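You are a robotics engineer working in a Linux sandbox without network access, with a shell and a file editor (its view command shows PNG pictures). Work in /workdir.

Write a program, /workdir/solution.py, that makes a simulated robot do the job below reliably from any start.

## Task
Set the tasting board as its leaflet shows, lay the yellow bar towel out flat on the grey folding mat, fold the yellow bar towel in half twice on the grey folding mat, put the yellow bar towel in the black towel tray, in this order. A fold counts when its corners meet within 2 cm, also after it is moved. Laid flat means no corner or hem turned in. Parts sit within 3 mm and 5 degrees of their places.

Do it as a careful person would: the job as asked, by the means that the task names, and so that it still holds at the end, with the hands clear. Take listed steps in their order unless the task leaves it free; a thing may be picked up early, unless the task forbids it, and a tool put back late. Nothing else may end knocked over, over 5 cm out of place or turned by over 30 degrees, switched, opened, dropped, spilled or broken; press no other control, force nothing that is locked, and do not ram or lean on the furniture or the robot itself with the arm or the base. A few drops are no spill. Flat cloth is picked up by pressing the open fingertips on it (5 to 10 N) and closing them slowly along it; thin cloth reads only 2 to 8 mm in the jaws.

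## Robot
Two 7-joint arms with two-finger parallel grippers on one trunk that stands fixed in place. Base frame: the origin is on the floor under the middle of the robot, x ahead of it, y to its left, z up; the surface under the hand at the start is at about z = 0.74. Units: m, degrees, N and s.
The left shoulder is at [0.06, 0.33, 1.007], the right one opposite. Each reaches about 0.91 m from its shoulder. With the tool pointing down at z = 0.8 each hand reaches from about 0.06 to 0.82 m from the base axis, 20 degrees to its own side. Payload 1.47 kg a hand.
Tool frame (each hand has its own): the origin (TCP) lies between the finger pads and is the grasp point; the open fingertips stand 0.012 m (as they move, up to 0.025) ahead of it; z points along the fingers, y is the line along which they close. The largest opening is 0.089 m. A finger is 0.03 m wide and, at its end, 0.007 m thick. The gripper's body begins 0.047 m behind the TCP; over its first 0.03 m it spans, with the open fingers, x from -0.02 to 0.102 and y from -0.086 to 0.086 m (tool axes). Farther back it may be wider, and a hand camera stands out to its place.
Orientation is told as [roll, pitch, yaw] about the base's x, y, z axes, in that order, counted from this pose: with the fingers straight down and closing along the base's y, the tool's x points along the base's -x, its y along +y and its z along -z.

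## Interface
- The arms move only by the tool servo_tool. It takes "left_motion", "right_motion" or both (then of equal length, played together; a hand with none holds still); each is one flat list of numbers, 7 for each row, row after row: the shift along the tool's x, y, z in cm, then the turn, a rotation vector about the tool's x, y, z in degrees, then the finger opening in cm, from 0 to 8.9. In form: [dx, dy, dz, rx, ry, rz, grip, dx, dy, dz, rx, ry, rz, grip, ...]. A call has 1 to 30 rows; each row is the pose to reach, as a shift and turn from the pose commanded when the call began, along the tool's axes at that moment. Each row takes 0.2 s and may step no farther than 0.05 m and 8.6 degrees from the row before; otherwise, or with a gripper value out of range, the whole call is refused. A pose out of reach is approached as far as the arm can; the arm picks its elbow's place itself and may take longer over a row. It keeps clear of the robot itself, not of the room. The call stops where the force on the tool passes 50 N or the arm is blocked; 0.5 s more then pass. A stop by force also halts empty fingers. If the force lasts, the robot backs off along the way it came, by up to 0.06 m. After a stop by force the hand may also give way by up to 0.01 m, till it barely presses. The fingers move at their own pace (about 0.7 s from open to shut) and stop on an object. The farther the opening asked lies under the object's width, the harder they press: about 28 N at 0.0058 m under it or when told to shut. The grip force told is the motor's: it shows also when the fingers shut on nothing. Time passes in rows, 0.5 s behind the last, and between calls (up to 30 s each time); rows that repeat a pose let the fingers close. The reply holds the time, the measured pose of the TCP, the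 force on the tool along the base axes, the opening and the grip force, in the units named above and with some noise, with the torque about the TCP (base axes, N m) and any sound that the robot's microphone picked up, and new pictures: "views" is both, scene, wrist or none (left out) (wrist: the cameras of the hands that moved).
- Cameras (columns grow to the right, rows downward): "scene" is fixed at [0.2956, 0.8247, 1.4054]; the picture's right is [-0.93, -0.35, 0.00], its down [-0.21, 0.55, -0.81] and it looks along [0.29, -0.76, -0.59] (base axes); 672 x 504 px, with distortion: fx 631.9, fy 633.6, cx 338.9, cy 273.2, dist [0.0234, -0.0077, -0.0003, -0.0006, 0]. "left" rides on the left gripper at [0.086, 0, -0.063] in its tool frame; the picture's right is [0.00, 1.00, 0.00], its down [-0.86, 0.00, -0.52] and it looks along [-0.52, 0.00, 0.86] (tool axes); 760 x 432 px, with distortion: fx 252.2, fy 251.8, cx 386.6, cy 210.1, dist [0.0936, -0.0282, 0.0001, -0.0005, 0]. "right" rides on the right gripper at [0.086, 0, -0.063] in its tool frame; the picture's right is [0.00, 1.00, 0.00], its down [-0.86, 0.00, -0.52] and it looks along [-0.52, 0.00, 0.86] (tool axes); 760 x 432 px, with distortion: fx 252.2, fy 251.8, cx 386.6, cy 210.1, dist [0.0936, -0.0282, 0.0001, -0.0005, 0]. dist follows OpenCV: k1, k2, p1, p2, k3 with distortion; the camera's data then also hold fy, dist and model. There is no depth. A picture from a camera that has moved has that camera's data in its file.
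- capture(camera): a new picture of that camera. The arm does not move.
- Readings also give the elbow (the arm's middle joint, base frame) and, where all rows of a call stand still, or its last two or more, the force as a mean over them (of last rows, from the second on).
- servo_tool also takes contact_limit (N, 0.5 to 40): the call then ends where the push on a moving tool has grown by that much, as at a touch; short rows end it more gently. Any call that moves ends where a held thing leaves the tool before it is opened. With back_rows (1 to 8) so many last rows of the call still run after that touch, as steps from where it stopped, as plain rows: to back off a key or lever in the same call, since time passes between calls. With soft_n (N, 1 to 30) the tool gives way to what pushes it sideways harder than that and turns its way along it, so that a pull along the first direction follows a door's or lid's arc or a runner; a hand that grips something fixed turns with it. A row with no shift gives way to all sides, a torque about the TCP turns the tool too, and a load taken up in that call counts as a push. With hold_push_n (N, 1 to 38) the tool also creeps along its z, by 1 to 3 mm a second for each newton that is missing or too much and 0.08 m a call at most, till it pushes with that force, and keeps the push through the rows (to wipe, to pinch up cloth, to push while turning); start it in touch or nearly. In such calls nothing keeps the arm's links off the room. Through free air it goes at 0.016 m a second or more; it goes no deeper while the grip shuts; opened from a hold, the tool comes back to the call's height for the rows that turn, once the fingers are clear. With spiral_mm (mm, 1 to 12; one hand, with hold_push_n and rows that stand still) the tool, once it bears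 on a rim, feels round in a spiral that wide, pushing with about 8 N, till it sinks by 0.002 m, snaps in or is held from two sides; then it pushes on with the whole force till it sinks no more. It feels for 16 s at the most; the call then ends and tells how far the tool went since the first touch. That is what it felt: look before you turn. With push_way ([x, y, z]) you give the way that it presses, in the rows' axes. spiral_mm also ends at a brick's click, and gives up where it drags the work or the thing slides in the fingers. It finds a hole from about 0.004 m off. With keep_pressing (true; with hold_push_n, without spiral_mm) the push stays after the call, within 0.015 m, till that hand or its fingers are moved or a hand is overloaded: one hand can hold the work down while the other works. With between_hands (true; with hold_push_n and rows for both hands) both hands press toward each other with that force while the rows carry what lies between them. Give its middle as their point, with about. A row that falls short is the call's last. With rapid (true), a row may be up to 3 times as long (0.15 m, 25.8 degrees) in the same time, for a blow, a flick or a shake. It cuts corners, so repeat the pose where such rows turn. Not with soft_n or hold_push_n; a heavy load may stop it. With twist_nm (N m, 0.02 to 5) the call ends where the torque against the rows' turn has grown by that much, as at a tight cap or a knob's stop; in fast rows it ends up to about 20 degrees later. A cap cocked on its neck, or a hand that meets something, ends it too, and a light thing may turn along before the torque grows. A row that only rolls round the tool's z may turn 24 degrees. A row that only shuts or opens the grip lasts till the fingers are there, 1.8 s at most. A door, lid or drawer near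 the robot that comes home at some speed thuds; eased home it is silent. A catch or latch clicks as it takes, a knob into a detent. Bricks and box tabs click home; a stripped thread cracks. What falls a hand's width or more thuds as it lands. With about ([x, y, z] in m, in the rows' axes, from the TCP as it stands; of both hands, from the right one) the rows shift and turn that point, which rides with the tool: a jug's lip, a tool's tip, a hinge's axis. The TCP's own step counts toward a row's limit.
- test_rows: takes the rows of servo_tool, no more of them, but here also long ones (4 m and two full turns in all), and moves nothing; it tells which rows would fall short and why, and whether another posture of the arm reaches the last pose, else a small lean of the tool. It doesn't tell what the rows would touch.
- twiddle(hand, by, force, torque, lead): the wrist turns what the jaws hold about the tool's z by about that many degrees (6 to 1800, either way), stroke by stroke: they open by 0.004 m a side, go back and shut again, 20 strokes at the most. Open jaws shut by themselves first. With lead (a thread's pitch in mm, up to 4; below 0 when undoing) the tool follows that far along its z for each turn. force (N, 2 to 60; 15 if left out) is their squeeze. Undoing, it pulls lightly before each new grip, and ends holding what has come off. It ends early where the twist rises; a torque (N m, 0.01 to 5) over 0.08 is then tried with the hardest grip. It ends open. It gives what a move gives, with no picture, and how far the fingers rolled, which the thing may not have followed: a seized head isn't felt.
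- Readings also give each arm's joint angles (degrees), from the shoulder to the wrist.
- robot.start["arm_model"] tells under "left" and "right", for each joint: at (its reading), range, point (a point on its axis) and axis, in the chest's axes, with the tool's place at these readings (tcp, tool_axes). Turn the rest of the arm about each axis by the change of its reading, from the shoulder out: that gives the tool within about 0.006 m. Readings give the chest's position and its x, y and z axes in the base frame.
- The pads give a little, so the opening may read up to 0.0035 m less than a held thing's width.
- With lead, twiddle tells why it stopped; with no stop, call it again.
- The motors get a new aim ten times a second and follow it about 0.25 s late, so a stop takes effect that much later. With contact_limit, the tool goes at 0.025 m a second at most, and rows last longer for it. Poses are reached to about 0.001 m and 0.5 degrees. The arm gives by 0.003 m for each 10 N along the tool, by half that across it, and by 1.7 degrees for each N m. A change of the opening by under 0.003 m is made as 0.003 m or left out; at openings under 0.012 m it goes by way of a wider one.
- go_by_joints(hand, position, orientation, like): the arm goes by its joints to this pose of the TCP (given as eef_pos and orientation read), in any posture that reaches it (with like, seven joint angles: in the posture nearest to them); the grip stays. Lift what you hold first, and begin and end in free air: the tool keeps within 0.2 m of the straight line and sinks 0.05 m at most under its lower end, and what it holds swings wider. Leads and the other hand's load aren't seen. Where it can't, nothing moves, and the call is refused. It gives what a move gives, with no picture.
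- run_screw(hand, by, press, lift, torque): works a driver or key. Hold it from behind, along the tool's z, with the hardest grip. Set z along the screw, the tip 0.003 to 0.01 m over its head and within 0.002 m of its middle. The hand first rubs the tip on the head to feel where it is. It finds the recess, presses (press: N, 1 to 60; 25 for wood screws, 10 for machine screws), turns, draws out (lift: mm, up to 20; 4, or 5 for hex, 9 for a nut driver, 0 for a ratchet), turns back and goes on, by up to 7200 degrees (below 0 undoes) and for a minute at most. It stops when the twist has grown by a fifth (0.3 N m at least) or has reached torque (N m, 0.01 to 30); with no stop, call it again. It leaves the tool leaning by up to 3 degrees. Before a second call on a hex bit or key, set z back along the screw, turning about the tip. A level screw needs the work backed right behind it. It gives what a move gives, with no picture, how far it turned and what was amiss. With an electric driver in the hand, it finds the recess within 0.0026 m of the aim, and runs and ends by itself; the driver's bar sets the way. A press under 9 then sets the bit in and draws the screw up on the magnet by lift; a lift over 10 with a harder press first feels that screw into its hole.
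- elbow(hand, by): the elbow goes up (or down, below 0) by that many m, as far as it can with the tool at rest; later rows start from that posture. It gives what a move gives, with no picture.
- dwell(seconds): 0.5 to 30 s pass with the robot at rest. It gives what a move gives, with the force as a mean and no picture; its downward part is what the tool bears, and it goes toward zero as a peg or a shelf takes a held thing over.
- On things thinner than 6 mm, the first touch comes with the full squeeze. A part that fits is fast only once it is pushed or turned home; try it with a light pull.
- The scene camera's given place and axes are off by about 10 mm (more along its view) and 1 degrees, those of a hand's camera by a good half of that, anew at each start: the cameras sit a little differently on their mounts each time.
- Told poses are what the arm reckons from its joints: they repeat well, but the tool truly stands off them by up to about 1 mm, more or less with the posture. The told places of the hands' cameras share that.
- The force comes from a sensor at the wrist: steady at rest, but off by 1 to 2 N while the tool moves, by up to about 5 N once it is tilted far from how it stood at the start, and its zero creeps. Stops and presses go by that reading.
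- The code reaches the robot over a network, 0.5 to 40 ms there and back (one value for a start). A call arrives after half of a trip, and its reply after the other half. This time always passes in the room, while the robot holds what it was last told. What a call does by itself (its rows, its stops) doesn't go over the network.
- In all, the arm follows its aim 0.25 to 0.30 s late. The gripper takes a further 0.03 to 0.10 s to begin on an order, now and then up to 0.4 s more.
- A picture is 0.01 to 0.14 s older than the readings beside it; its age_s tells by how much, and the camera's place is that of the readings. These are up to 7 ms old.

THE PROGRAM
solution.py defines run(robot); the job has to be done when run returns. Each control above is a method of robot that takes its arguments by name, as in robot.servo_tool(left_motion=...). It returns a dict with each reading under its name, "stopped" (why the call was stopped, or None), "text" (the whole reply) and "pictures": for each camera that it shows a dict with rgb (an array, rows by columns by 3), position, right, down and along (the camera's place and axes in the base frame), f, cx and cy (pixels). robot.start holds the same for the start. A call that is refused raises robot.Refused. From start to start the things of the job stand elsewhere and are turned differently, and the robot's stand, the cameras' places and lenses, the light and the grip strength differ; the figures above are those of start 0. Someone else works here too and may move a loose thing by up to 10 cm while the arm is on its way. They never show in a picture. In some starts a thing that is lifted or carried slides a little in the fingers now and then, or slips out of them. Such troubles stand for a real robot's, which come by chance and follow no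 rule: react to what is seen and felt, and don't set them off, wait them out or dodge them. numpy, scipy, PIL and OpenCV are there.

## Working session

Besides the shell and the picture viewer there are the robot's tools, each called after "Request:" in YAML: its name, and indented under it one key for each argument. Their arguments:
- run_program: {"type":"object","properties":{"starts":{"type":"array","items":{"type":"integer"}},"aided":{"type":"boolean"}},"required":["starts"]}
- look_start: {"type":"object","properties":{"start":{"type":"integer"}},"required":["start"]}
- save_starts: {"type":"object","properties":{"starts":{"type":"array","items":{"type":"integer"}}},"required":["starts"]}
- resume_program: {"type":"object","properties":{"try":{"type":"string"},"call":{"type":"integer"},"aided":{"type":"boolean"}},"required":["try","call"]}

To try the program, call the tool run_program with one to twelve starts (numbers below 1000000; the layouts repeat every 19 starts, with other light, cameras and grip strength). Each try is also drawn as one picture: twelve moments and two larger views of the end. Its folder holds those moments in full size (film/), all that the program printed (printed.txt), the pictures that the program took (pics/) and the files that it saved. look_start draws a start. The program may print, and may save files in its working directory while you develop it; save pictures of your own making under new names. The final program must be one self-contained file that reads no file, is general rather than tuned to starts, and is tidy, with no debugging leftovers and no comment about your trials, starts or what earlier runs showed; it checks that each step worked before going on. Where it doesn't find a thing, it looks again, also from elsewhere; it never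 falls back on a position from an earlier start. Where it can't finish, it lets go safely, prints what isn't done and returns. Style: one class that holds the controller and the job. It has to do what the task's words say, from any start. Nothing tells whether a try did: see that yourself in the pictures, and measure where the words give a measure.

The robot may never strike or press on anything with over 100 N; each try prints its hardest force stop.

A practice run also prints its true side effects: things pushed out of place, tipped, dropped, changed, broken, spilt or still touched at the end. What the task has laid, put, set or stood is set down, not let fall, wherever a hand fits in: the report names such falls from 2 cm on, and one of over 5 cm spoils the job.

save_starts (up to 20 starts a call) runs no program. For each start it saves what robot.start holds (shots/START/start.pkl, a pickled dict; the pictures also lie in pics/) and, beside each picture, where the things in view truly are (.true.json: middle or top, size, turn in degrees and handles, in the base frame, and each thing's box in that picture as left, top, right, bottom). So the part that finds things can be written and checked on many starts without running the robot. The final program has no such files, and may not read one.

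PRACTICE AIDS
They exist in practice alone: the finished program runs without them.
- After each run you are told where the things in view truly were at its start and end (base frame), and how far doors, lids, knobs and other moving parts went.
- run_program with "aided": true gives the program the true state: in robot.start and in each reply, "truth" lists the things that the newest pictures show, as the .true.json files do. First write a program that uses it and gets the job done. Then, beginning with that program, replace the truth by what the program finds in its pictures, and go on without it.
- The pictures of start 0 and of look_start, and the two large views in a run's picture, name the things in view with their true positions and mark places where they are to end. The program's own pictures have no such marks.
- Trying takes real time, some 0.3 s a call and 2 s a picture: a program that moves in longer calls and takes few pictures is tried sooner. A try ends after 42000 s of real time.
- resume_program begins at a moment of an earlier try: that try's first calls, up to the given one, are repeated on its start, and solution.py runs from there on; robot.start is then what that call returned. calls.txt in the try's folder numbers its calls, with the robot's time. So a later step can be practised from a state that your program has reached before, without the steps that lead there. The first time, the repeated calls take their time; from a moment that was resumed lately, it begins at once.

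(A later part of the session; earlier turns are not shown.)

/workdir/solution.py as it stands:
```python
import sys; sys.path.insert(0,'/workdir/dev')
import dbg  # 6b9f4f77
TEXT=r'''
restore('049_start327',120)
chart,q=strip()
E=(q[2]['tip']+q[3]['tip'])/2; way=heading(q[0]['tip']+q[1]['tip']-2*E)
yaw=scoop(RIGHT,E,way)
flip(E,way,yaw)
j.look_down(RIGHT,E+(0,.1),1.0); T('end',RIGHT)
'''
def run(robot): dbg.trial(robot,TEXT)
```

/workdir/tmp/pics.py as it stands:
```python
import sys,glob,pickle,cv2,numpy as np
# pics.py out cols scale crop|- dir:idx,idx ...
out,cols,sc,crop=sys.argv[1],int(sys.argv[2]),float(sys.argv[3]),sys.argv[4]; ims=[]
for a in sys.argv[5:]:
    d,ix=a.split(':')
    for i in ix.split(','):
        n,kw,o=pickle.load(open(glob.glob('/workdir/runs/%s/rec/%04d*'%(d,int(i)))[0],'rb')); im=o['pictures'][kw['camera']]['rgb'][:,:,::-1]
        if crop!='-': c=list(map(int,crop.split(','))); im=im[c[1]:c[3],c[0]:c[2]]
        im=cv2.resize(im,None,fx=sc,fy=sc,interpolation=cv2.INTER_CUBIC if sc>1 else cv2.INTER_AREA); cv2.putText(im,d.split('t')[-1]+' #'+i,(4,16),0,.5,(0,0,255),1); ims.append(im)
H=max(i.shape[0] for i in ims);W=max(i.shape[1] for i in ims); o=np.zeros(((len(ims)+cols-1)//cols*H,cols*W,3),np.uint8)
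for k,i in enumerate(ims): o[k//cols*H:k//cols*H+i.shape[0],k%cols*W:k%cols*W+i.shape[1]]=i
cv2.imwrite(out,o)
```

View /workdir/tmp/a.png

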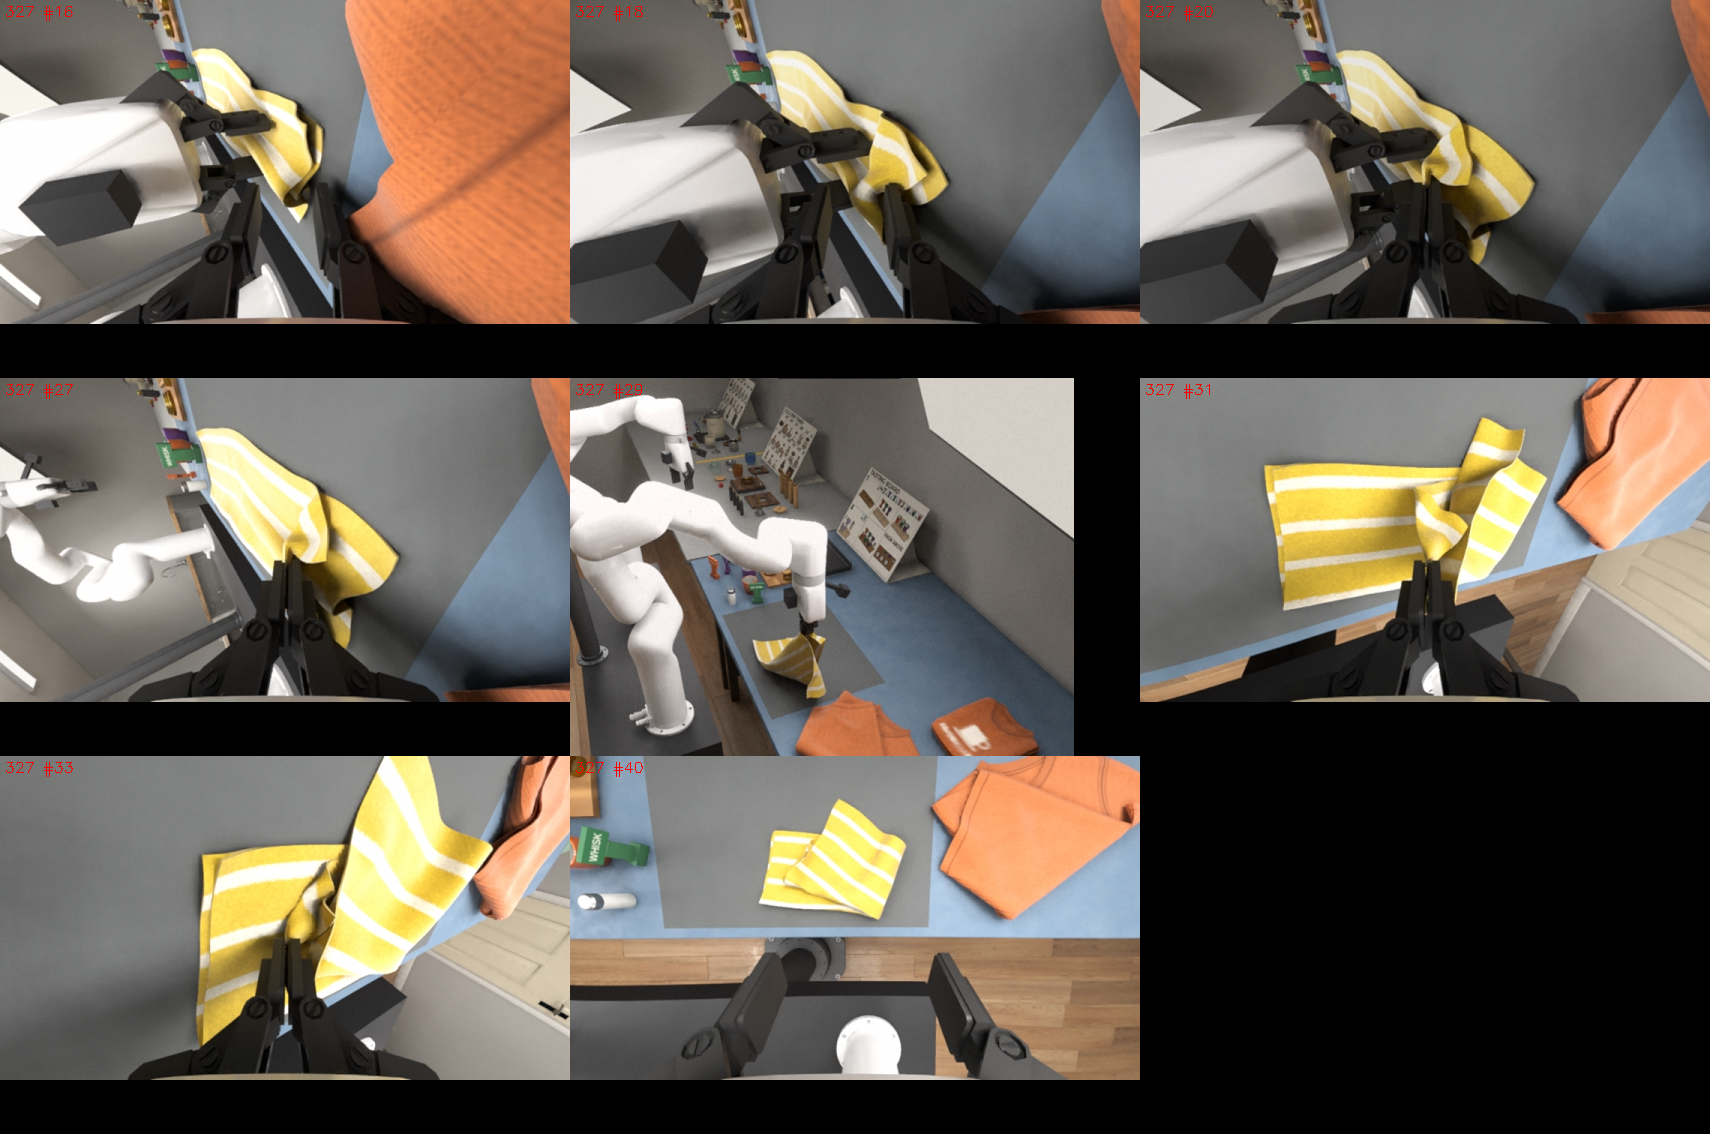

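```bash
cd /workdir; python tmp/pics.py tmp/a.png 2 2.6 220,80,520,340 070_start327:16,18
```

```text
(no output)
```

View /workdir/tmp/a.png

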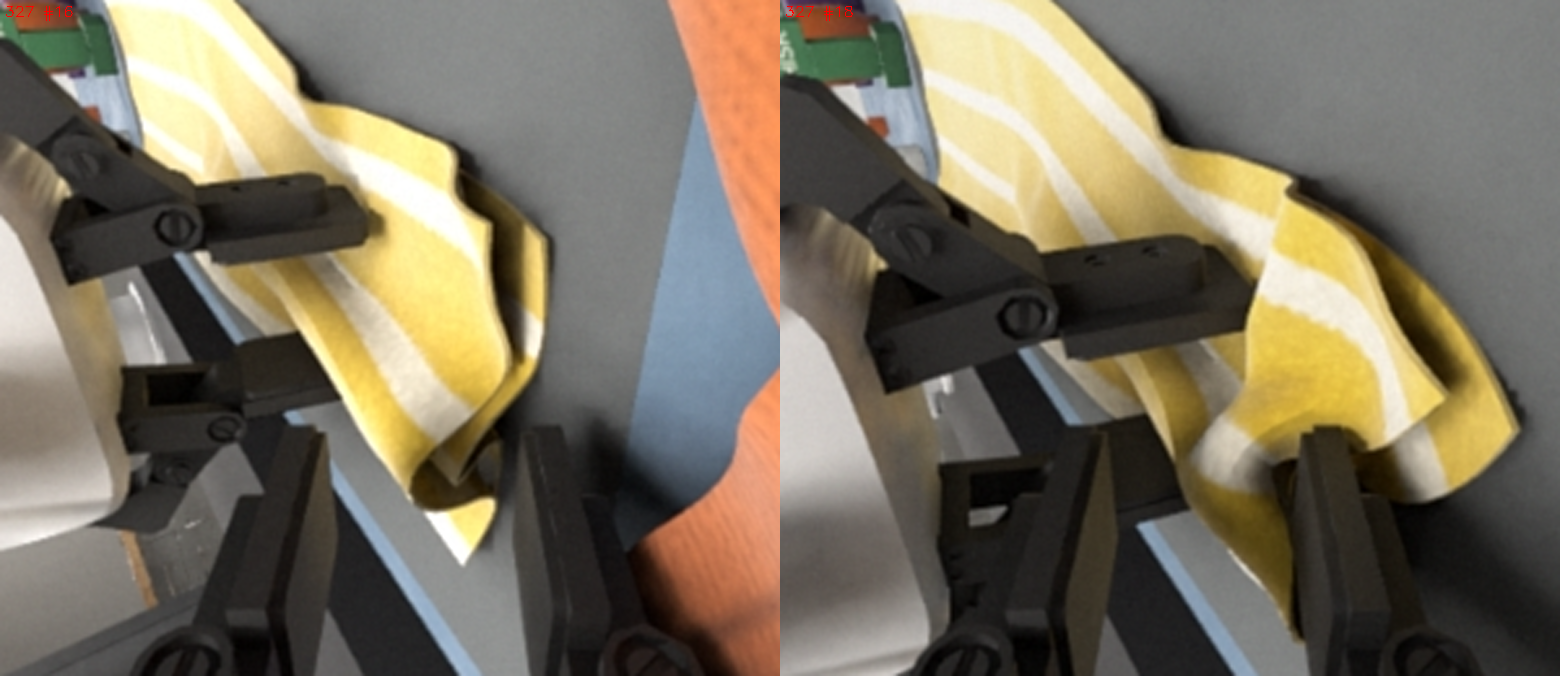

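```bash
cd /workdir; wc -l src/*.py dev/x.py; cat dev/x.py; cat tmp/x.sh tmp/l.sh tmp/mk.sh
```

```text
  108 src/00_head.py
  114 src/10_things.py
  126 src/20_arms.py
  256 src/30_see.py
  345 src/40_board.py
  166 src/50_cloth.py
  423 src/60_towel.py
   12 src/90_run.py
  148 dev/x.py
 1698 total
# helpers for aided experiments
KNOWN={}
def T(tag='',cam='scene'):
    out=j.robot.r.capture(camera=cam); j.robot.save('capture',{'camera':cam},out)
    for t in out['truth']: KNOWN[t['name']]=t
    t=KNOWN['yellow bar towel']; c=np.array(t['own_corners'])
    d=[norm(c[a]-c[b]) for a,b in ((0,1),(3,2),(0,3),(1,2),(0,2),(1,3))]
    log('#%d %s'%(j.robot.n-1,tag),str(np.round(c*1000).astype(int).tolist()).replace(' ',''),'top',int(t['top_z']*1000),'open',t['lies_open'],'d',*[int(x*1000) for x in d],'w %.1f %.1f'%(j.width(LEFT)*1000,j.width(RIGHT)*1000))
    return c
import glob,os
def pick(first,options):
    "the option for this run, by the number of run folders"
    n=max(int(os.path.basename(d)[:3]) for d in glob.glob('/workdir/runs/[0-9]*'))
    if not os.path.basename(os.getcwd()).startswith('%03d'%n): n+=1
    P=options[(n-first)%len(options)]; log('P',n,P); return P
import pickle
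def restore(run,idx):
    "take over what the job knew at a capture of an earlier try"
    j.__dict__.update(pickle.load(open('/workdir/runs/%s/rec/state_%04d.pkl'%(run,idx),'rb')))
START=int(os.getcwd().split('start')[-1]) if 'start' in os.getcwd() else 0
def quick():
    "to the flat towel, without setting the board"
    j.travel({RIGHT: REST[RIGHT]}); j.survey([]); Job.make_room=lambda s:None; j.prepare()
    return j.lay_out()

def two(c,way,gap,z,yaw0,lean=0,tilt=0):
    "way: heading from right hand to left"
    return {h:aim(vec(*c)+SIDE[h]*gap/2*unit(way),z,yaw0[h]+way,vec(lean,0)-SIDE[h]*tilt*unit(way)) for h in HANDS}
def D(tag):
    "corner offsets from their mean"
    out=j.robot.r.capture(camera='scene'); j.robot.save('capture',{'camera':'scene'},out)
    for t in out['truth']: KNOWN[t['name']]=t
    c=np.array(KNOWN['yellow bar towel']['own_corners']); m=c.mean(0); m[2]=c[:,2].min()
    log('#%d %s'%(j.robot.n-1,tag),np.round(m*1000).astype(int),str(np.round((c-m)*1000).astype(int).tolist()).replace(' ',''),'max',int(norm(c[:,None]-c,axis=2).max()*1000),'w %.1f %.1f'%(j.width(LEFT)*1000,j.width(RIGHT)*1000))
def swing(drop,end,tag,span=.03,lands=({},),tilt=0):
    "lift, turn side by side, draw down till the hands are at end"
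    line=j.told[LEFT][:2]-j.told[RIGHT][:2]; way=90+wrap(heading(line)-90); gap=norm(line); c=(j.told[LEFT][:2]+j.told[RIGHT][:2])/2
    yaw0={h:j.told[h][3]-way for h in HANDS}; top=vec(*end)+(drop+.04,0); show=T if tag=='1' else D
    P=[two(c+s*(top-c),way+s*(90-way),gap,.766+up,yaw0,0,tilt) for s,up in ((0,.5*drop),(.1,.85*drop),(.3,drop+.03),(.65,drop+.035),(1,drop+.035))]
    j.sweep({h:[p[h] for p in P] for h in HANDS},pace=.02,rest=4)
    show('hang'+tag)
    def pull(): return (j.reading['right_force'][1]-j.reading['left_force'][1])/2
    slack=pull(); pulls=[]
    while len(pulls)<6 and pull()-slack<.7:
        gap+=.003; P=two(top,90,gap,.766+drop+.035,yaw0,0,tilt); j.move({h:[P[h]] for h in HANDS},rest=3); pulls.append(pull()-slack)
    log('  pulls',np.round(pulls,1),gap); gap-=.001*np.clip(pulls[-1],0,4)
    if tag=='2': show('taut'+tag)
    for L in lands:
        slope,lean,endup,pace,band=L.get('slope',.3),L.get('lean',0),L.get('endup',.005),L.get('pace',.02),L.get('band',.025)
        x1=drop-band+.015; x2=x1+(band+.012)/slope
        P=[two(vec(*end)+(x,0),90,gap,.766+up,yaw0,le,tilt) for x,up,le in ((x2+.01,drop+.035,20+lean/2),(x2,drop+.012,20+lean/2),(x1,drop-band,10+lean*.7),(.025,.03-lean*2e-4,lean),(0,endup-lean*1e-4,lean))]
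        j.sweep({h:[P[0][h]] for h in HANDS},pace=.02,rest=3)
        j.sweep({h:[p[h] for p in P[1:]] for h in HANDS},pace=pace,rest=1)
        show('laid'+tag+' '+str(L))
        if L is not lands[-1]: j.move({h:[j.shifted(h,(drop/2,0),drop+.03)] for h in HANDS},pace=.03)
    j.release(dict.fromkeys(HANDS),span)
def place2(): return min(j.mat[1,3]+.09,j.board_end()-.17)
def across(chart,inset=.022,off=0.):
    q=j.quad(chart); log('quad',[np.round(c['tip']*1000) for c in q])
    near=(q[0]['tip']+q[3]['tip'])/2; far=(q[1]['tip']+q[2]['tip'])/2; way=heading(far-near); n=unit(way); o=off*unit(way+90)
    spots={LEFT:(near+inset*n+o,way+180),RIGHT:(far-inset*n+o,way-180)}
    j.hover(spots,.05)
    j.gather(spots,.05,6)
    swing(.18,(j.mat[0,3]-.1,place2()),'1')
    chart=j.see_towel(vec(j.mat[0,3],place2()),.006); T('fold1',RIGHT)
    return chart
def tilted(edge,inward,yaw,depth,tilt,span,up=0.):
    "fingertips' outer corner that deep inside an edge"
    t=np.radians(tilt); L=tip_length(span)
    return aim(edge+unit(inward)*(depth+.015*np.cos(t)-L*np.sin(t)),TABLE+L*np.cos(t)+.015*np.sin(t)+up,yaw,tilt*unit(inward))
def gather2(P,span,force,iron=0):
    U=lambda h,up:P[h]+(0,0,up,0,0,0)
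    j.move({h:[U(h,.06),U(h,.025)] for h in P},grip=.014 if iron else span)
    for h in P: j.feel(h,U(h,-.01),2)
    if iron: j.work_fingers(dict.fromkeys(P),(.014,*np.linspace(.014,span,int(span/.007)),span),hold_push_n=iron); T('ironed',LEFT)
    j.work_fingers(dict.fromkeys(P),(span,span,span,*np.linspace(span,.013,int(span/.007)),0,0,0),hold_push_n=force)
    j.move({h:[j.shifted(h,up=.008)] for h in P},rest=1)
def along(chart,far_in=.012,near_in=0,tilt=0,span=.075,force=10,iron=0,**kw):
    q=j.quad(chart)
    near=(q[0]['tip']+q[3]['tip'])/2; far=(q[1]['tip']+q[2]['tip'])/2; way=heading(far-near); n=unit(way)
    j.travel({RIGHT:aim(near,.86,way-180,tilt*n),LEFT:aim(far,.86,way+180,-tilt*n)},grip=span)
    far=j.edge(j.see_close(LEFT,.003),far,way+180); near=j.edge(j.see_close(RIGHT,.006),near,way); log('edges',near*1000,far*1000)
    gather2({RIGHT:tilted(near,way,way-180,near_in,tilt,span),LEFT:tilted(far,way+180,way+180,far_in,tilt,span)},span,force,iron)
    T('ridge',LEFT)
    swing(.143-span/2,(j.mat[0,3]-.09,place2()),'2',.04,tilt=tilt,**kw)
    chart=j.see_towel(vec(j.mat[0,3],place2()),.01); D('fold2')
    return chart
def brink(): return j.mat[0,3]-.19
def lengthwise(chart,over=.035,inset=.022,y=None):
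    q=j.quad(chart); l=(q[0]['tip']+q[1]['tip'])/2; r=(q[2]['tip']+q[3]['tip'])/2; way=heading(l-r); u=unit(way)
    spots={LEFT:(l-inset*u,way),RIGHT:(r+inset*u,way-360)}
    j.hover(spots,.05); j.gather(spots,.05,6)
    gap=norm(l-r)-2*inset; c=(l+r)/2; yaw0={LEFT:0,RIGHT:-360}; drop=.111
    y=min(j.mat[1,3]+.17,j.board_end()-.07) if y is None else y
    end=vec(brink()+.045+gap/2,y); top=end-(0,.21)
    P=[two(c+s*(top-c),way+s*(180-way),gap,.766+up,yaw0) for s,up in ((0,.5*drop),(.05,drop+.02),*((s,drop+.035) for s in (.2,.4,.6,.8,1)))]
    for p,s in zip(P,(0,0,.2,.4,.6,.8,1)): p[LEFT][5]=p[RIGHT][5]=-25*s
    j.sweep({h:[p[h] for p in P] for h in HANDS},pace=.025,rest=4)
    T('hang1')
    P=[two(end+d,180,gap,.766+up,yaw0) for d,up in (((0,-.205),drop+.012),((0,-.1),drop-.025),((0,-.03),.03),((-.01,-.005),.012),((-.045-over+inset,0),.005))]
    for p,s in zip(P,(1,.8,.3,0,0)): p[LEFT][5]=p[RIGHT][5]=-25*s
    j.sweep({h:[p[h] for p in P] for h in HANDS},pace=.02,rest=1)
    T('laid1')
    j.release(dict.fromkeys(HANDS),.03)
    chart=j.see_towel(vec(j.mat[0,3],y-.05),.006); T('fold1',RIGHT)
    return chart
def jaw(tip,way,tilt,width,yaw):
    "the lower finger's inner tip edge at a point"
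    t=np.radians(tilt); u=unit(way); z=np.r_[np.sin(t)*u,-np.cos(t)]; n=np.r_[np.cos(t)*u,np.sin(t)]
    p=vec(*tip)+n*width/2-z*tip_length(width)
    return aim(p,p[2],yaw,tilt*u)
def strip():
    chart=j.see_towel(j.towel_place()-(0.06,0),0.006); q=j.quad(chart)
    log('quad',[np.round(c['tip']*1000) for c in q]); return chart,q
def scoop(hand,E,way,at=.085,lean=12,span=.085,shut=.04,force=10,tilt=58,w=.035,depth=.028,cam=None):
    other=LEFT if hand==RIGHT else RIGHT; u=unit(way); yaw=180*SIDE[hand]+wrap(way-90,180); ay=270*SIDE[other]+wrap(way-90,180)
    J=lambda d,z,k=w:jaw((*(E+d*u),z),way,tilt,k,yaw)
    A=tilted(E+at*u,way+180,ay,0,lean,span); U=lambda up:A+(0,0,up,0,0,0)
    j.travel({other:U(.1),hand:aim(E-.12*u,.9,yaw,30*u)},grip=span)
    j.go(other,U(.025)); j.feel(other,U(-.01),2)
    j.work_fingers({other:None},(span,span,*np.linspace(span,shut,8),shut),hold_push_n=force)
    j.go(hand,J(-.04,.80),J(-.03,.757),grip=w,rest=1,pace=.03)
    j.feel(hand,J(-.03,.735),2); z=j.pose(hand)[2]-J(0,0)[2]; log('  tip z',z)
    j.go(hand,J(-.02,z+.0015),rest=1)
    T('mouth',hand)
    r=j.feel(hand,J(depth,z+.0015),4); log('  stopped',r,(j.pose(hand)-J(depth,z+.0015))[:3]*1000)
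    T('under',hand)
    j.work_fingers({hand:None},(w,.025,.013,0,0,0,0))
    T('shut',hand)
    j.work_fingers({other:None},(shut,*np.linspace(shut,span-.01,5)),hold_push_n=2)
    j.go(other,j.shifted(other,.03*u,.1),pace=.02); j.travel({other:REST[other]})
    T('held',hand)
    return yaw
def flip(E,way,yaw,L=.382,tilt=30):
    u=unit(way); hand=RIGHT
    J=lambda d,h,t,w=0,E=E:jaw((*(E+d*u),.74+h),way,t,w,yaw)
    j.go(hand,J(.02,.08,40),J(.0,.23,5),pace=.025,rest=3)
    T('hang2')
    j.go(hand,J(-.02,.15,0),J(0.01,.125,0),J(.08,.115,-10),J(.16,.085,-20),pace=.02,rest=2)
    c=T('over2',hand)
    F=c[np.argsort(c[:,2])[:2],:2].mean(0); F=F-.068*unit(way-90); log('free',F)
    d=L-.41
    j.go(hand,J(d-.035,.04,-tilt,0,F),J(d,.014,-tilt,0,F),pace=.015,rest=2)
    T('laid2',hand)
    K=lambda d,h,k:jaw((*(F+d*u),.74+h),way+180,tilt,k,yaw)
    j.play({hand:[(K(d,.014,k),k) for k in (0,.013,.025,.035,.035)]})
    j.go(hand,K(d+.035,.016,.035),K(d+.05,.08,.035),pace=.01)
    j.travel(REST); D('fold2')
# x.sh < trial text : makes solution.py
cd /workdir; { printf "import sys; sys.path.insert(0,'/workdir/dev')\nimport dbg  # %s\nTEXT=r'''\n" "$(cat src/*.py dev/x.py | md5sum | cut -c1-8)"; cat; printf "'''\ndef run(robot): dbg.trial(robot,TEXT)\n"; } > solution.py
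# l.sh [n]: the newest n logs, short
cd /workdir; for d in $(ls -d runs/[0-9]* | tail -${1:-1}); do echo "== $d"; grep -v "${X:-look}" $d/log.txt | cut -c1-${W:-200} | sed 's/open [0-9.]* //; s/top //'; done
# stub that runs src/ with recording; the checksum tells versions apart
cd /workdir; cat src/*.py > /tmp/m.py; python -m pyflakes /tmp/m.py 2>/dev/null; python -c "exec(open('/tmp/m.py').read())" || exit 1
printf "import sys; sys.path.insert(0,'/workdir/dev')\nimport dbg  # %s\ndef run(robot): dbg.launch(robot)\n" "$(md5sum < /tmp/m.py | cut -c1-8)" > solution.py
```

```bash
cd /workdir; cat src/00_head.py src/10_things.py src/20_arms.py
```

```text
"""Set the tasting board, then lay out, fold and stow the bar towel."""
import itertools

import cv2
import numpy as np
from numpy.linalg import norm
from scipy import ndimage
from scipy.spatial.transform import Rotation

LEFT, RIGHT = 'left', 'right'
HANDS = (LEFT, RIGHT)
SIDE = {LEFT: 1, RIGHT: -1}
SHOULDER = {hand: np.array([0.06, 0.33 * SIDE[hand]]) for hand in HANDS}
TABLE = 0.74
OPEN = 0.089
REACH = 0.705   # How far from its shoulder a hand works on the table.
PLAY = 0.017    # How much wider than a part the fingers open to pass it.


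Mishap = RuntimeError


def vec(*values):
    return np.array(values, float)


def unit(heading):
    return vec(np.cos(np.radians(heading)), np.sin(np.radians(heading)))


def heading(v):
    return float(np.degrees(np.arctan2(v[1], v[0])))


def wrap(angle, period=360):
    return (angle + period / 2) % period - period / 2


def diagonal(corner):
    """The heading from a corner of the towel into the cloth."""
    return corner['long'] + wrap(corner['short'] - corner['long']) / 2


def ramp(x, zero, one):
    return np.clip((x - zero) / (one - zero), 0, 1)


def frame(xy, yaw=0.0, z=TABLE):
    """4 x 4 pose of an upright thing."""
    pose = np.eye(4)
    pose[:3, :3] = Rotation.from_euler('z', yaw, degrees=True).as_matrix()
    pose[:3, 3] = xy[0], xy[1], z
    return pose


def carry(pose, points):
    return np.asarray(points) @ pose[:3, :3].T + pose[:3, 3]


def circle(radius, z, x=0.0, y=0.0):
    turn = np.linspace(0, 2 * np.pi, 33)
    return np.stack([x + radius * np.cos(turn), y + radius * np.sin(turn), np.full(33, z)], 1)


def rectangle(half_x, half_y, z, x=0.0, y=0.0):
    return np.array([(x + i * half_x, y + j * half_y, z)
                     for i, j in ((1, 1), (-1, 1), (-1, -1), (1, -1), (1, 1))])


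def block(half_x, half_y, foot, top, x=0.0, y=0.0):
    return np.vstack([rectangle(half_x, half_y, z, x, y)[:4] for z in (foot, top)])


def lathe(*profile, every=1):
    return np.vstack([circle(radius, z)[:-1:every] for radius, z in profile])


def aim(xy, z, yaw, lean=(0, 0)):
    """A hand's pose: place, turn about the vertical, and the way (degrees) that the fingers lean."""
    return vec(xy[0], xy[1], z, yaw, *lean)


def matrix(pose):
    turn = Rotation.from_rotvec([pose[5], -pose[4], 0], degrees=True) * Rotation.from_euler('z', pose[3], degrees=True)
    tool = np.eye(4)
    tool[:3, :3], tool[:3, 3] = turn.as_matrix() * (-1, 1, -1), pose[:3]
    return tool


def unmatrix(tool, near):
    """The hand's pose for a 4 x 4 tool pose, with the yaw nearest to the given one."""
    lean = unit(heading(tool[:2, 2])) * np.degrees(np.arccos(np.clip(-tool[2, 2], -1, 1)))
    upright = Rotation.from_rotvec([-lean[1], lean[0], 0], degrees=True).apply(-tool[:3, 0])
    return aim(tool[:2, 3], tool[2, 3], near + wrap(heading(upright) - near), lean)


REST = {hand: aim((0.3, 0.45 * SIDE[hand]), 1.05, 200 * SIDE[hand]) for hand in HANDS}


def easy_yaw(hand, xy):
    """The middle of the wrist's range over this place; it turns 170 degrees to either side."""
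    return heading(vec(*xy[:2]) - SHOULDER[hand]) + 180 * SIDE[hand]


def tip_length(width):
    return float(np.interp(width, *FINGERTIP))


def spots(colour, weight, points):
    """A clue to a thing: this colour is seen at these points of it (or not, with a weight below 0)."""
    return colour, weight, np.array(list(points), float)


def grid(xs, ys, *zs):
    return itertools.product(xs, ys, zs)


def border(half_x, half_y, z):
    """Points along the sides of a rectangle."""
    shares = np.linspace(-0.9, 0.9, 15)
    return [*grid((-half_x, half_x), shares * half_y, z), *grid(shares * half_x, (-half_y, half_y), z)]


# How far the fingertips stand ahead of the tool's origin, by opening.
FINGERTIP = (0, 0.02, 0.03, 0.04, 0.05, 0.07, OPEN), (0.0245, 0.0255, 0.0254, 0.0246, 0.0233, 0.019, 0.0125)
# Hue, its spread, and the least saturation.
HUES = {'orange': (14, 8, 0.38), 'green': (133, 33, 0.2), 'purple': (277, 24, 0.25), 'wood': (38, 16, 0.2)}
PARTS_AREA = (0.12, 0.84), (-0.30, 0.64)

MAT = {
    'solids': [], 'lines': [rectangle(0.17, 0.245, 0)], 'step': 0.01, 'turns': range(-45, 46, 3),
    'area': ((0.1, 0.8), (-0.65, 0.35)), 'cell': 0.005,
    'clues': [spots('blue', -1, border(0.162, 0.237, 0)), spots('blue', 1, border(0.178, 0.253, 0))]}
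TRAY = {
    'solids': [], 'lines': [rectangle(0.1, 0.135, 0.025)], 'step': 0.01, 'turns': range(-90, 90, 4),
    'area': ((0.3, 1.0), (-0.1, 0.7)), 'cell': 0.005,
    'clues': [spots('dark', 0.5, border(0.088, 0.123, 0.012)), spots('blue', -1, border(0.092, 0.127, 0.02)),
              spots('blue', 0.7, border(0.112, 0.147, 0.012))]}

# The board's x runs toward the shaker's end and its y toward the signs' slots.
COLUMNS = {'orange': -0.0885, 'green': -0.0225, 'purple': 0.0435}
CUP_ROW, SIGN_ROW, SHAKER_SEAT = -0.0188, 0.0362, (0.1055, 0.0273)
BOARD = {
    'solids': [], 'step': 0.005, 'turns': range(0, 180, 5), 'area': PARTS_AREA, 'cell': 0.0025,
    'lines': [line for x in COLUMNS.values() for line in (
        circle(0.022, 0.019, x, CUP_ROW), circle(0.0256, 0.019, x, CUP_ROW),
        rectangle(0.0187, 0.0089, 0.019, x, SIGN_ROW))]
    + [circle(0.0143, 0.024, *SHAKER_SEAT), circle(0.0183, 0.024, *SHAKER_SEAT),
       rectangle(0.105, 0.016, 0.019, -0.0225, 0.0365),
       np.c_[[-0.1275, -0.1275, 0.1275, 0.1275], [0.02, -0.0525, -0.0525, 0.0525], [0.011] * 4]],
    'clues': [spots('wood', 1, grid(np.arange(-0.12, 0.121, 0.01), np.arange(-0.045, 0.046, 0.01), 0.015)),
              spots('wood', -0.7, grid(np.arange(-0.12, 0.121, 0.01), (-0.065, 0.065), 0.015)),
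              spots('wood', -0.3, grid((-0.14, 0.14), np.arange(-0.045, 0.046, 0.01), 0.015))]}
# A part's origin is the middle of its foot. hold: how high on it the fingertips come.
# floor: the height of its seat over the table; rim: the seat's depth.
# clues find it standing, body in any pose. waists: heights at which it is taken
# when it lies, with its width there; depth: how far the fingertips then pass its axis.
SIGN = {
    'solids': [block(0.0178, 0.0079, 0, 0.016), block(0.0118, 0.0038, 0.016, 0.054),
               block(0.0248, 0.0039, 0.054, 0.08)],
    'lines': [rectangle(0.0248, 0.0039, 0.08), rectangle(0.0178, 0.0079, 0.016)],
    'step': 0.0025, 'turns': range(0, 180, 10), 'area': PARTS_AREA, 'cell': 0.0025,
    'height': 0.08, 'width': 0.008, 'hold': 0.057, 'floor': 0.009, 'rim': 0.01,
    'waists': [(0.067, 0.0496), (0.035, 0.0236), (0.008, 0.0356)], 'depth': 0.007,
    'clues': [spots('own', 0.35, grid(np.arange(-0.02, 0.021, 0.005), [0], 0.076)),
              spots('own', 0.35, grid(np.arange(-0.02, 0.021, 0.005), [0], 0.058)),
              spots('own', 0.3, grid((-0.008, 0, 0.008), [0], 0.034)),
              spots('own', -0.3, grid((-0.023, 0.023), [0], 0.034)),
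              spots('own', -0.3, grid((-0.01, 0, 0.01), (-0.014, 0.014), 0.058))],
    'body': [spots('own', 0.4, grid((-0.021, -0.007, 0.007, 0.021), [0], 0.058, 0.076)),
             spots('own', 0.25, grid((-0.008, 0.008), [0], 0.022, 0.034, 0.046)),
             spots('own', 0.35, block(0.014, 0.004, 0.004, 0.012)),
             spots('own', -0.3, grid((-0.02, 0.02), [0], 0.025, 0.035, 0.045)),
             spots('own', -0.15, grid((-0.012, 0.012), [0], -0.007, 0.086)),
             spots('own', -0.15, grid((-0.03, 0.03), [0], 0.008, 0.067)),
             spots('own', -0.2, grid((-0.008, 0.008), (-0.014, 0.014), 0.03, 0.07))]}
CUP = {
    'solids': [lathe((0.0197, 0), (0.0197, 0.009)), lathe((0.0197, 0.009), (0.0252, 0.02), (0.026, 0.052))],
    'lines': [circle(0.0231, 0.052)], 'step': 0.003, 'turns': [0], 'area': PARTS_AREA, 'cell': 0.0025,
    'height': 0.052, 'width': 0.052, 'hold': 0.037, 'floor': 0.012, 'rim': 0.007,
    'waists': [(0.032, 0.05), (0.015, 0.047)], 'depth': 0.016,
    'clues': [spots('own', 0.7, circle(0.0245, 0.052)), spots('own', 0.3, circle(0.021, 0.025)),
              spots('white', 0.3, circle(0.016, 0.052)), spots('own', -0.6, circle(0.012, 0.052))],
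    'body': [spots('own', 0.9, lathe((0.017, 0.003), (0.021, 0.018), (0.022, 0.034), (0.0245, 0.049), every=4)),
             spots('own', -0.6, lathe((0.012, -0.006), (0.026, 0), (0.03, 0.025), (0.031, 0.054), every=4)),
             spots('white', 0.15, lathe((0.013, 0.05), every=4)), spots('own', -0.15, lathe((0.013, 0.056), every=4))]}
SHAKER = {
    'solids': [lathe((0.0127, 0), (0.0132, 0.054), (0.0102, 0.058))],
    'lines': [circle(0.0102, 0.058)], 'step': 0.003, 'turns': [0], 'area': PARTS_AREA, 'cell': 0.0025,
    'height': 0.058, 'width': 0.026, 'hold': 0.034, 'floor': 0.012, 'rim': 0.012,
    'waists': [(0.034, 0.026), (0.015, 0.026)], 'depth': 0.012,
    'clues': [spots('white', 0.3, circle(0.005, 0.058)), spots('white', 0.3, circle(0.005, 0.02)),
              spots('edge', 0.6, circle(0.0105, 0.058)), spots('edge', -0.4, circle(0.003, 0.058)),
              spots('white', -0.2, circle(0.022, 0.058))],
    'body': [spots('pale', 1, lathe((0.009, 0.004), (0.009, 0.022), (0.009, 0.04), every=4)),
             spots('pale', -0.8, lathe((0.009, -0.006), (0.02, 0.004), (0.02, 0.022), (0.02, 0.04), every=4)),
             spots('pale', -0.2, lathe((0.011, 0.051), every=4)),
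             spots('edge', 0.3, lathe((0.011, 0.051), (0.009, 0.058), every=4))]}
# The leaflet's order of work: name -> shape, colour and place on the board.
PARTS = {**{f'{colour} sign': (SIGN, colour, (x, SIGN_ROW)) for colour, x in COLUMNS.items()},
         **{f'{colour} cup': (CUP, colour, (x, CUP_ROW)) for colour, x in COLUMNS.items()},
         'shaker': (SHAKER, 'white', SHAKER_SEAT)}



# The towel's stripes run along its long side.
LENGTH, BREADTH, PITCH = 0.41, 0.27, 0.0394
TOWEL_AREA, CELL = ((0.1, 1.0), (-0.7, 0.6)), 0.002
# What lies around a corner of the towel: a map, its mean that counts as wrong and as right, and the lines
# whose greatest mean counts: from, to, and how far across the stripes, all from the end of the outermost stripe.
CORNER = [('stripe', 0.4, 0.9, 0.004, 0.03, [0]),
          ('stripe', 0.2, 0.7, 0.03, 0.06, [-0.003, 0.003]),
          ('stripe', 0.3, 0.8, 0.007, 0.045, [PITCH - 0.002, PITCH + 0.002]),
          ('stripe', -0.8, 0.6, 0.01, 0.03, 2 * PITCH + vec(-0.005, 0, 0.005)),
          ('stripe', 0.5, 0.1, 0, 0.05, PITCH / 2 + vec(-0.004, 0.004)),
          ('stripe', 0.6, 0.15, 0.002, 0.04, [-0.011]),
          ('stripe', 0.6, 0.1, -0.009, -0.003, [0]),
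          ('stripe', 0.6, 0.2, -0.02, -0.008, [PITCH]),
          ('stripe', 0.8, 0.45, 0.005, 0.05, np.arange(-0.052, -0.025, 0.004)),
          ('cloth', 0.4, 0.8, 0.004, 0.05, [-0.009]),
          ('cloth', -0.5, 0.8, 0.055, 0.085, [0]),
          ('cloth', 0.6, 0.9, 0.01, 0.07, [0.06])]
class Job:
    """The arms' controller, the eyes and the steps of the job. A step that fails raises RuntimeError."""

    def __init__(self, robot):
        self.robot = robot
        self.reading = robot.start
        self.grip = {hand: self.width(hand) for hand in HANDS}
        self.told = {hand: unmatrix(self.tool(hand), self.wrist_yaw(hand)) for hand in HANDS}
        self.mount = {hand: np.zeros(6) for hand in HANDS}
        self.dice = np.random.default_rng(0)
        self.board = self.mat = self.tray = None
        self.parts = {}
        self.held = None
        self.laid_corners = []

    # ------------------------------------------------------------------ arms

    def tool(self, hand):
        tool = np.eye(4)
        turn = Rotation.from_euler('xyz', self.reading[hand + '_orientation'], degrees=True)
        tool[:3, :3], tool[:3, 3] = turn.as_matrix() * (-1, 1, -1), self.reading[hand + '_eef_pos']
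        return tool

    def wrist_yaw(self, hand):
        """Roughly the hand's yaw, counted through whole turns as the last joint stands."""
        return easy_yaw(hand, self.reading[hand + '_eef_pos']) + SIDE[hand] * self.reading[hand + '_joint angles'][6]

    def pose(self, hand):
        return unmatrix(self.tool(hand), self.told[hand][3])

    def shifted(self, hand, xy=(0, 0), up=0.0):
        return self.told[hand] + (*xy, up, 0, 0, 0)

    def width(self, hand):
        return self.reading[hand + '_width']

    @staticmethod
    def rows(origin, steps):
        """The controller's rows for (pose, opening) steps."""
        rows = []
        for pose, width in steps:
            step = np.linalg.inv(matrix(origin)) @ matrix(pose)
            turn = Rotation.from_matrix(step[:3, :3]).as_rotvec(degrees=True)
            rows += [*step[:3, 3] * 100, *turn, np.clip(width * 100, 0, 8.9)]
        return [float(number) for number in rows]

    def play(self, steps, **options):
        """Run each hand's steps, all hands together. Returns whether they ran to their end."""
        for first in range(0, min(map(len, steps.values())), 30):
            batch = {hand: steps[hand][first:first + 30] for hand in steps}
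            motions = {hand + '_motion': self.rows(self.told[hand], batch[hand]) for hand in steps}
            self.reading = self.robot.servo_tool(**motions, **options)
            ended = self.reading['stopped'] or 'out of reach' in self.reading['text']
            for hand in steps:
                goal, self.grip[hand] = batch[hand][-1]
                self.told[hand][3] = min((pose for pose, _ in batch[hand][::-1]),
                                         key=lambda pose: norm(matrix(pose) - self.tool(hand)))[3]
                error = self.pose(hand) - goal
                self.told[hand] = goal + error * (1 if ended or options or norm(error[:3]) > 0.003 else 0.3)
            if ended:
                return False
        return True

    def steps(self, ways, pace=0.04, rest=0, ease=True):
        """Even steps from where the hands are through their waypoints, which they pass together."""
        knots = {hand: np.array([self.told[hand], *way]) for hand, way in ways.items()}
        legs = np.diff(list(knots.values()), axis=1)
        cost = np.maximum(norm(legs[..., :3], axis=2) / pace, norm(legs[..., 3:], axis=2) / 7.5).max(0) + 1e-6
        marks = np.r_[0, np.cumsum(cost)]
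        speed = np.ones(int(np.ceil(marks[-1])))
        if ease and len(speed) > 1:
            speed = np.r_[0.25, 0.6, speed[2:], 0.75, 0.45, 0.15]
        times = np.r_[np.cumsum(speed) / speed.sum(), np.ones(rest)] * marks[-1]
        return {hand: [(pose, self.grip[hand]) for pose in np.stack([np.interp(times, marks, k) for k in way.T], 1)]
                for hand, way in knots.items()}

    def move(self, ways, pace=0.04, rest=0, grip=None):
        if grip is not None:
            self.grip.update(dict.fromkeys(ways, grip))
        return self.play(self.steps(ways, pace, rest))

    def go(self, hand, *way, **options):
        return self.move({hand: way or [self.told[hand]]}, **options)

    def feel(self, hand, pose, force, pace=0.004):
        """Go toward a pose until something is touched. Returns whether it was."""
        self.play(self.steps({hand: [pose]}, pace, ease=False), contact_limit=force)
        return bool(self.reading['stopped'])

    def reaches(self, hand, *way):
        """Whether the hand can follow this way from where it is."""
        steps = self.steps({hand: way}, ease=False)[hand]
        steps = steps[::-1][::len(steps) // 30 + 1][::-1]
        reply = self.robot.test_rows(**{hand + '_motion': self.rows(self.told[hand], steps)})
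        return 'would fall short' not in reply['text']

    def travel(self, goals, clear=0.93, grip=None):
        """Rise to a height that is clear of everything, cross over, and come down on the goals."""
        def high(pose):
            return pose if pose[2] >= clear else aim(pose, clear, pose[3])

        if self.move({hand: [high(self.told[hand]), high(goal), goal] for hand, goal in goals.items()}, rest=1, grip=grip):
            return True
        if self.reading['stopped']:
            return False
        for hand, goal in goals.items():
            if norm(self.pose(hand) - goal) > 8 or norm(self.pose(hand)[:3] - goal[:3]) > 0.02:
                self.untangle(hand, goal[3])
                self.go(hand, high(goal), goal, rest=1)
        return all(norm(self.pose(hand)[:3] - goal[:3]) < 0.005 for hand, goal in goals.items())

    def untangle(self, hand, yaw):
        """Draw a hand that has fallen short toward its shoulder, and give its arm an easy posture."""
        way = heading(self.told[hand][:2] - SHOULDER[hand])
        xy = SHOULDER[hand] + 0.42 * unit(way)
        near = 0.8 * self.told[hand][:2] + 0.2 * xy
        self.go(hand, aim(near, max(self.told[hand][2], 0.9), self.told[hand][3]), aim(xy, 1.02, self.told[hand][3]))
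        yaw = easy_yaw(hand, xy) + np.clip(yaw - easy_yaw(hand, xy), -150, 150)
        if self.pose(hand)[2] > 0.95:
            like = -way * SIDE[hand], -17, 0, 120, 0, 75, (yaw - easy_yaw(hand, xy)) * SIDE[hand]
            try:
                self.reading = self.robot.go_by_joints(hand=hand, position=[*map(float, xy), 1.02],
                                                       orientation=[0, 0, float(wrap(yaw))], like=list(map(float, like)))
            except self.robot.Refused:
                return
            self.told[hand] = unmatrix(self.tool(hand), self.wrist_yaw(hand))
```

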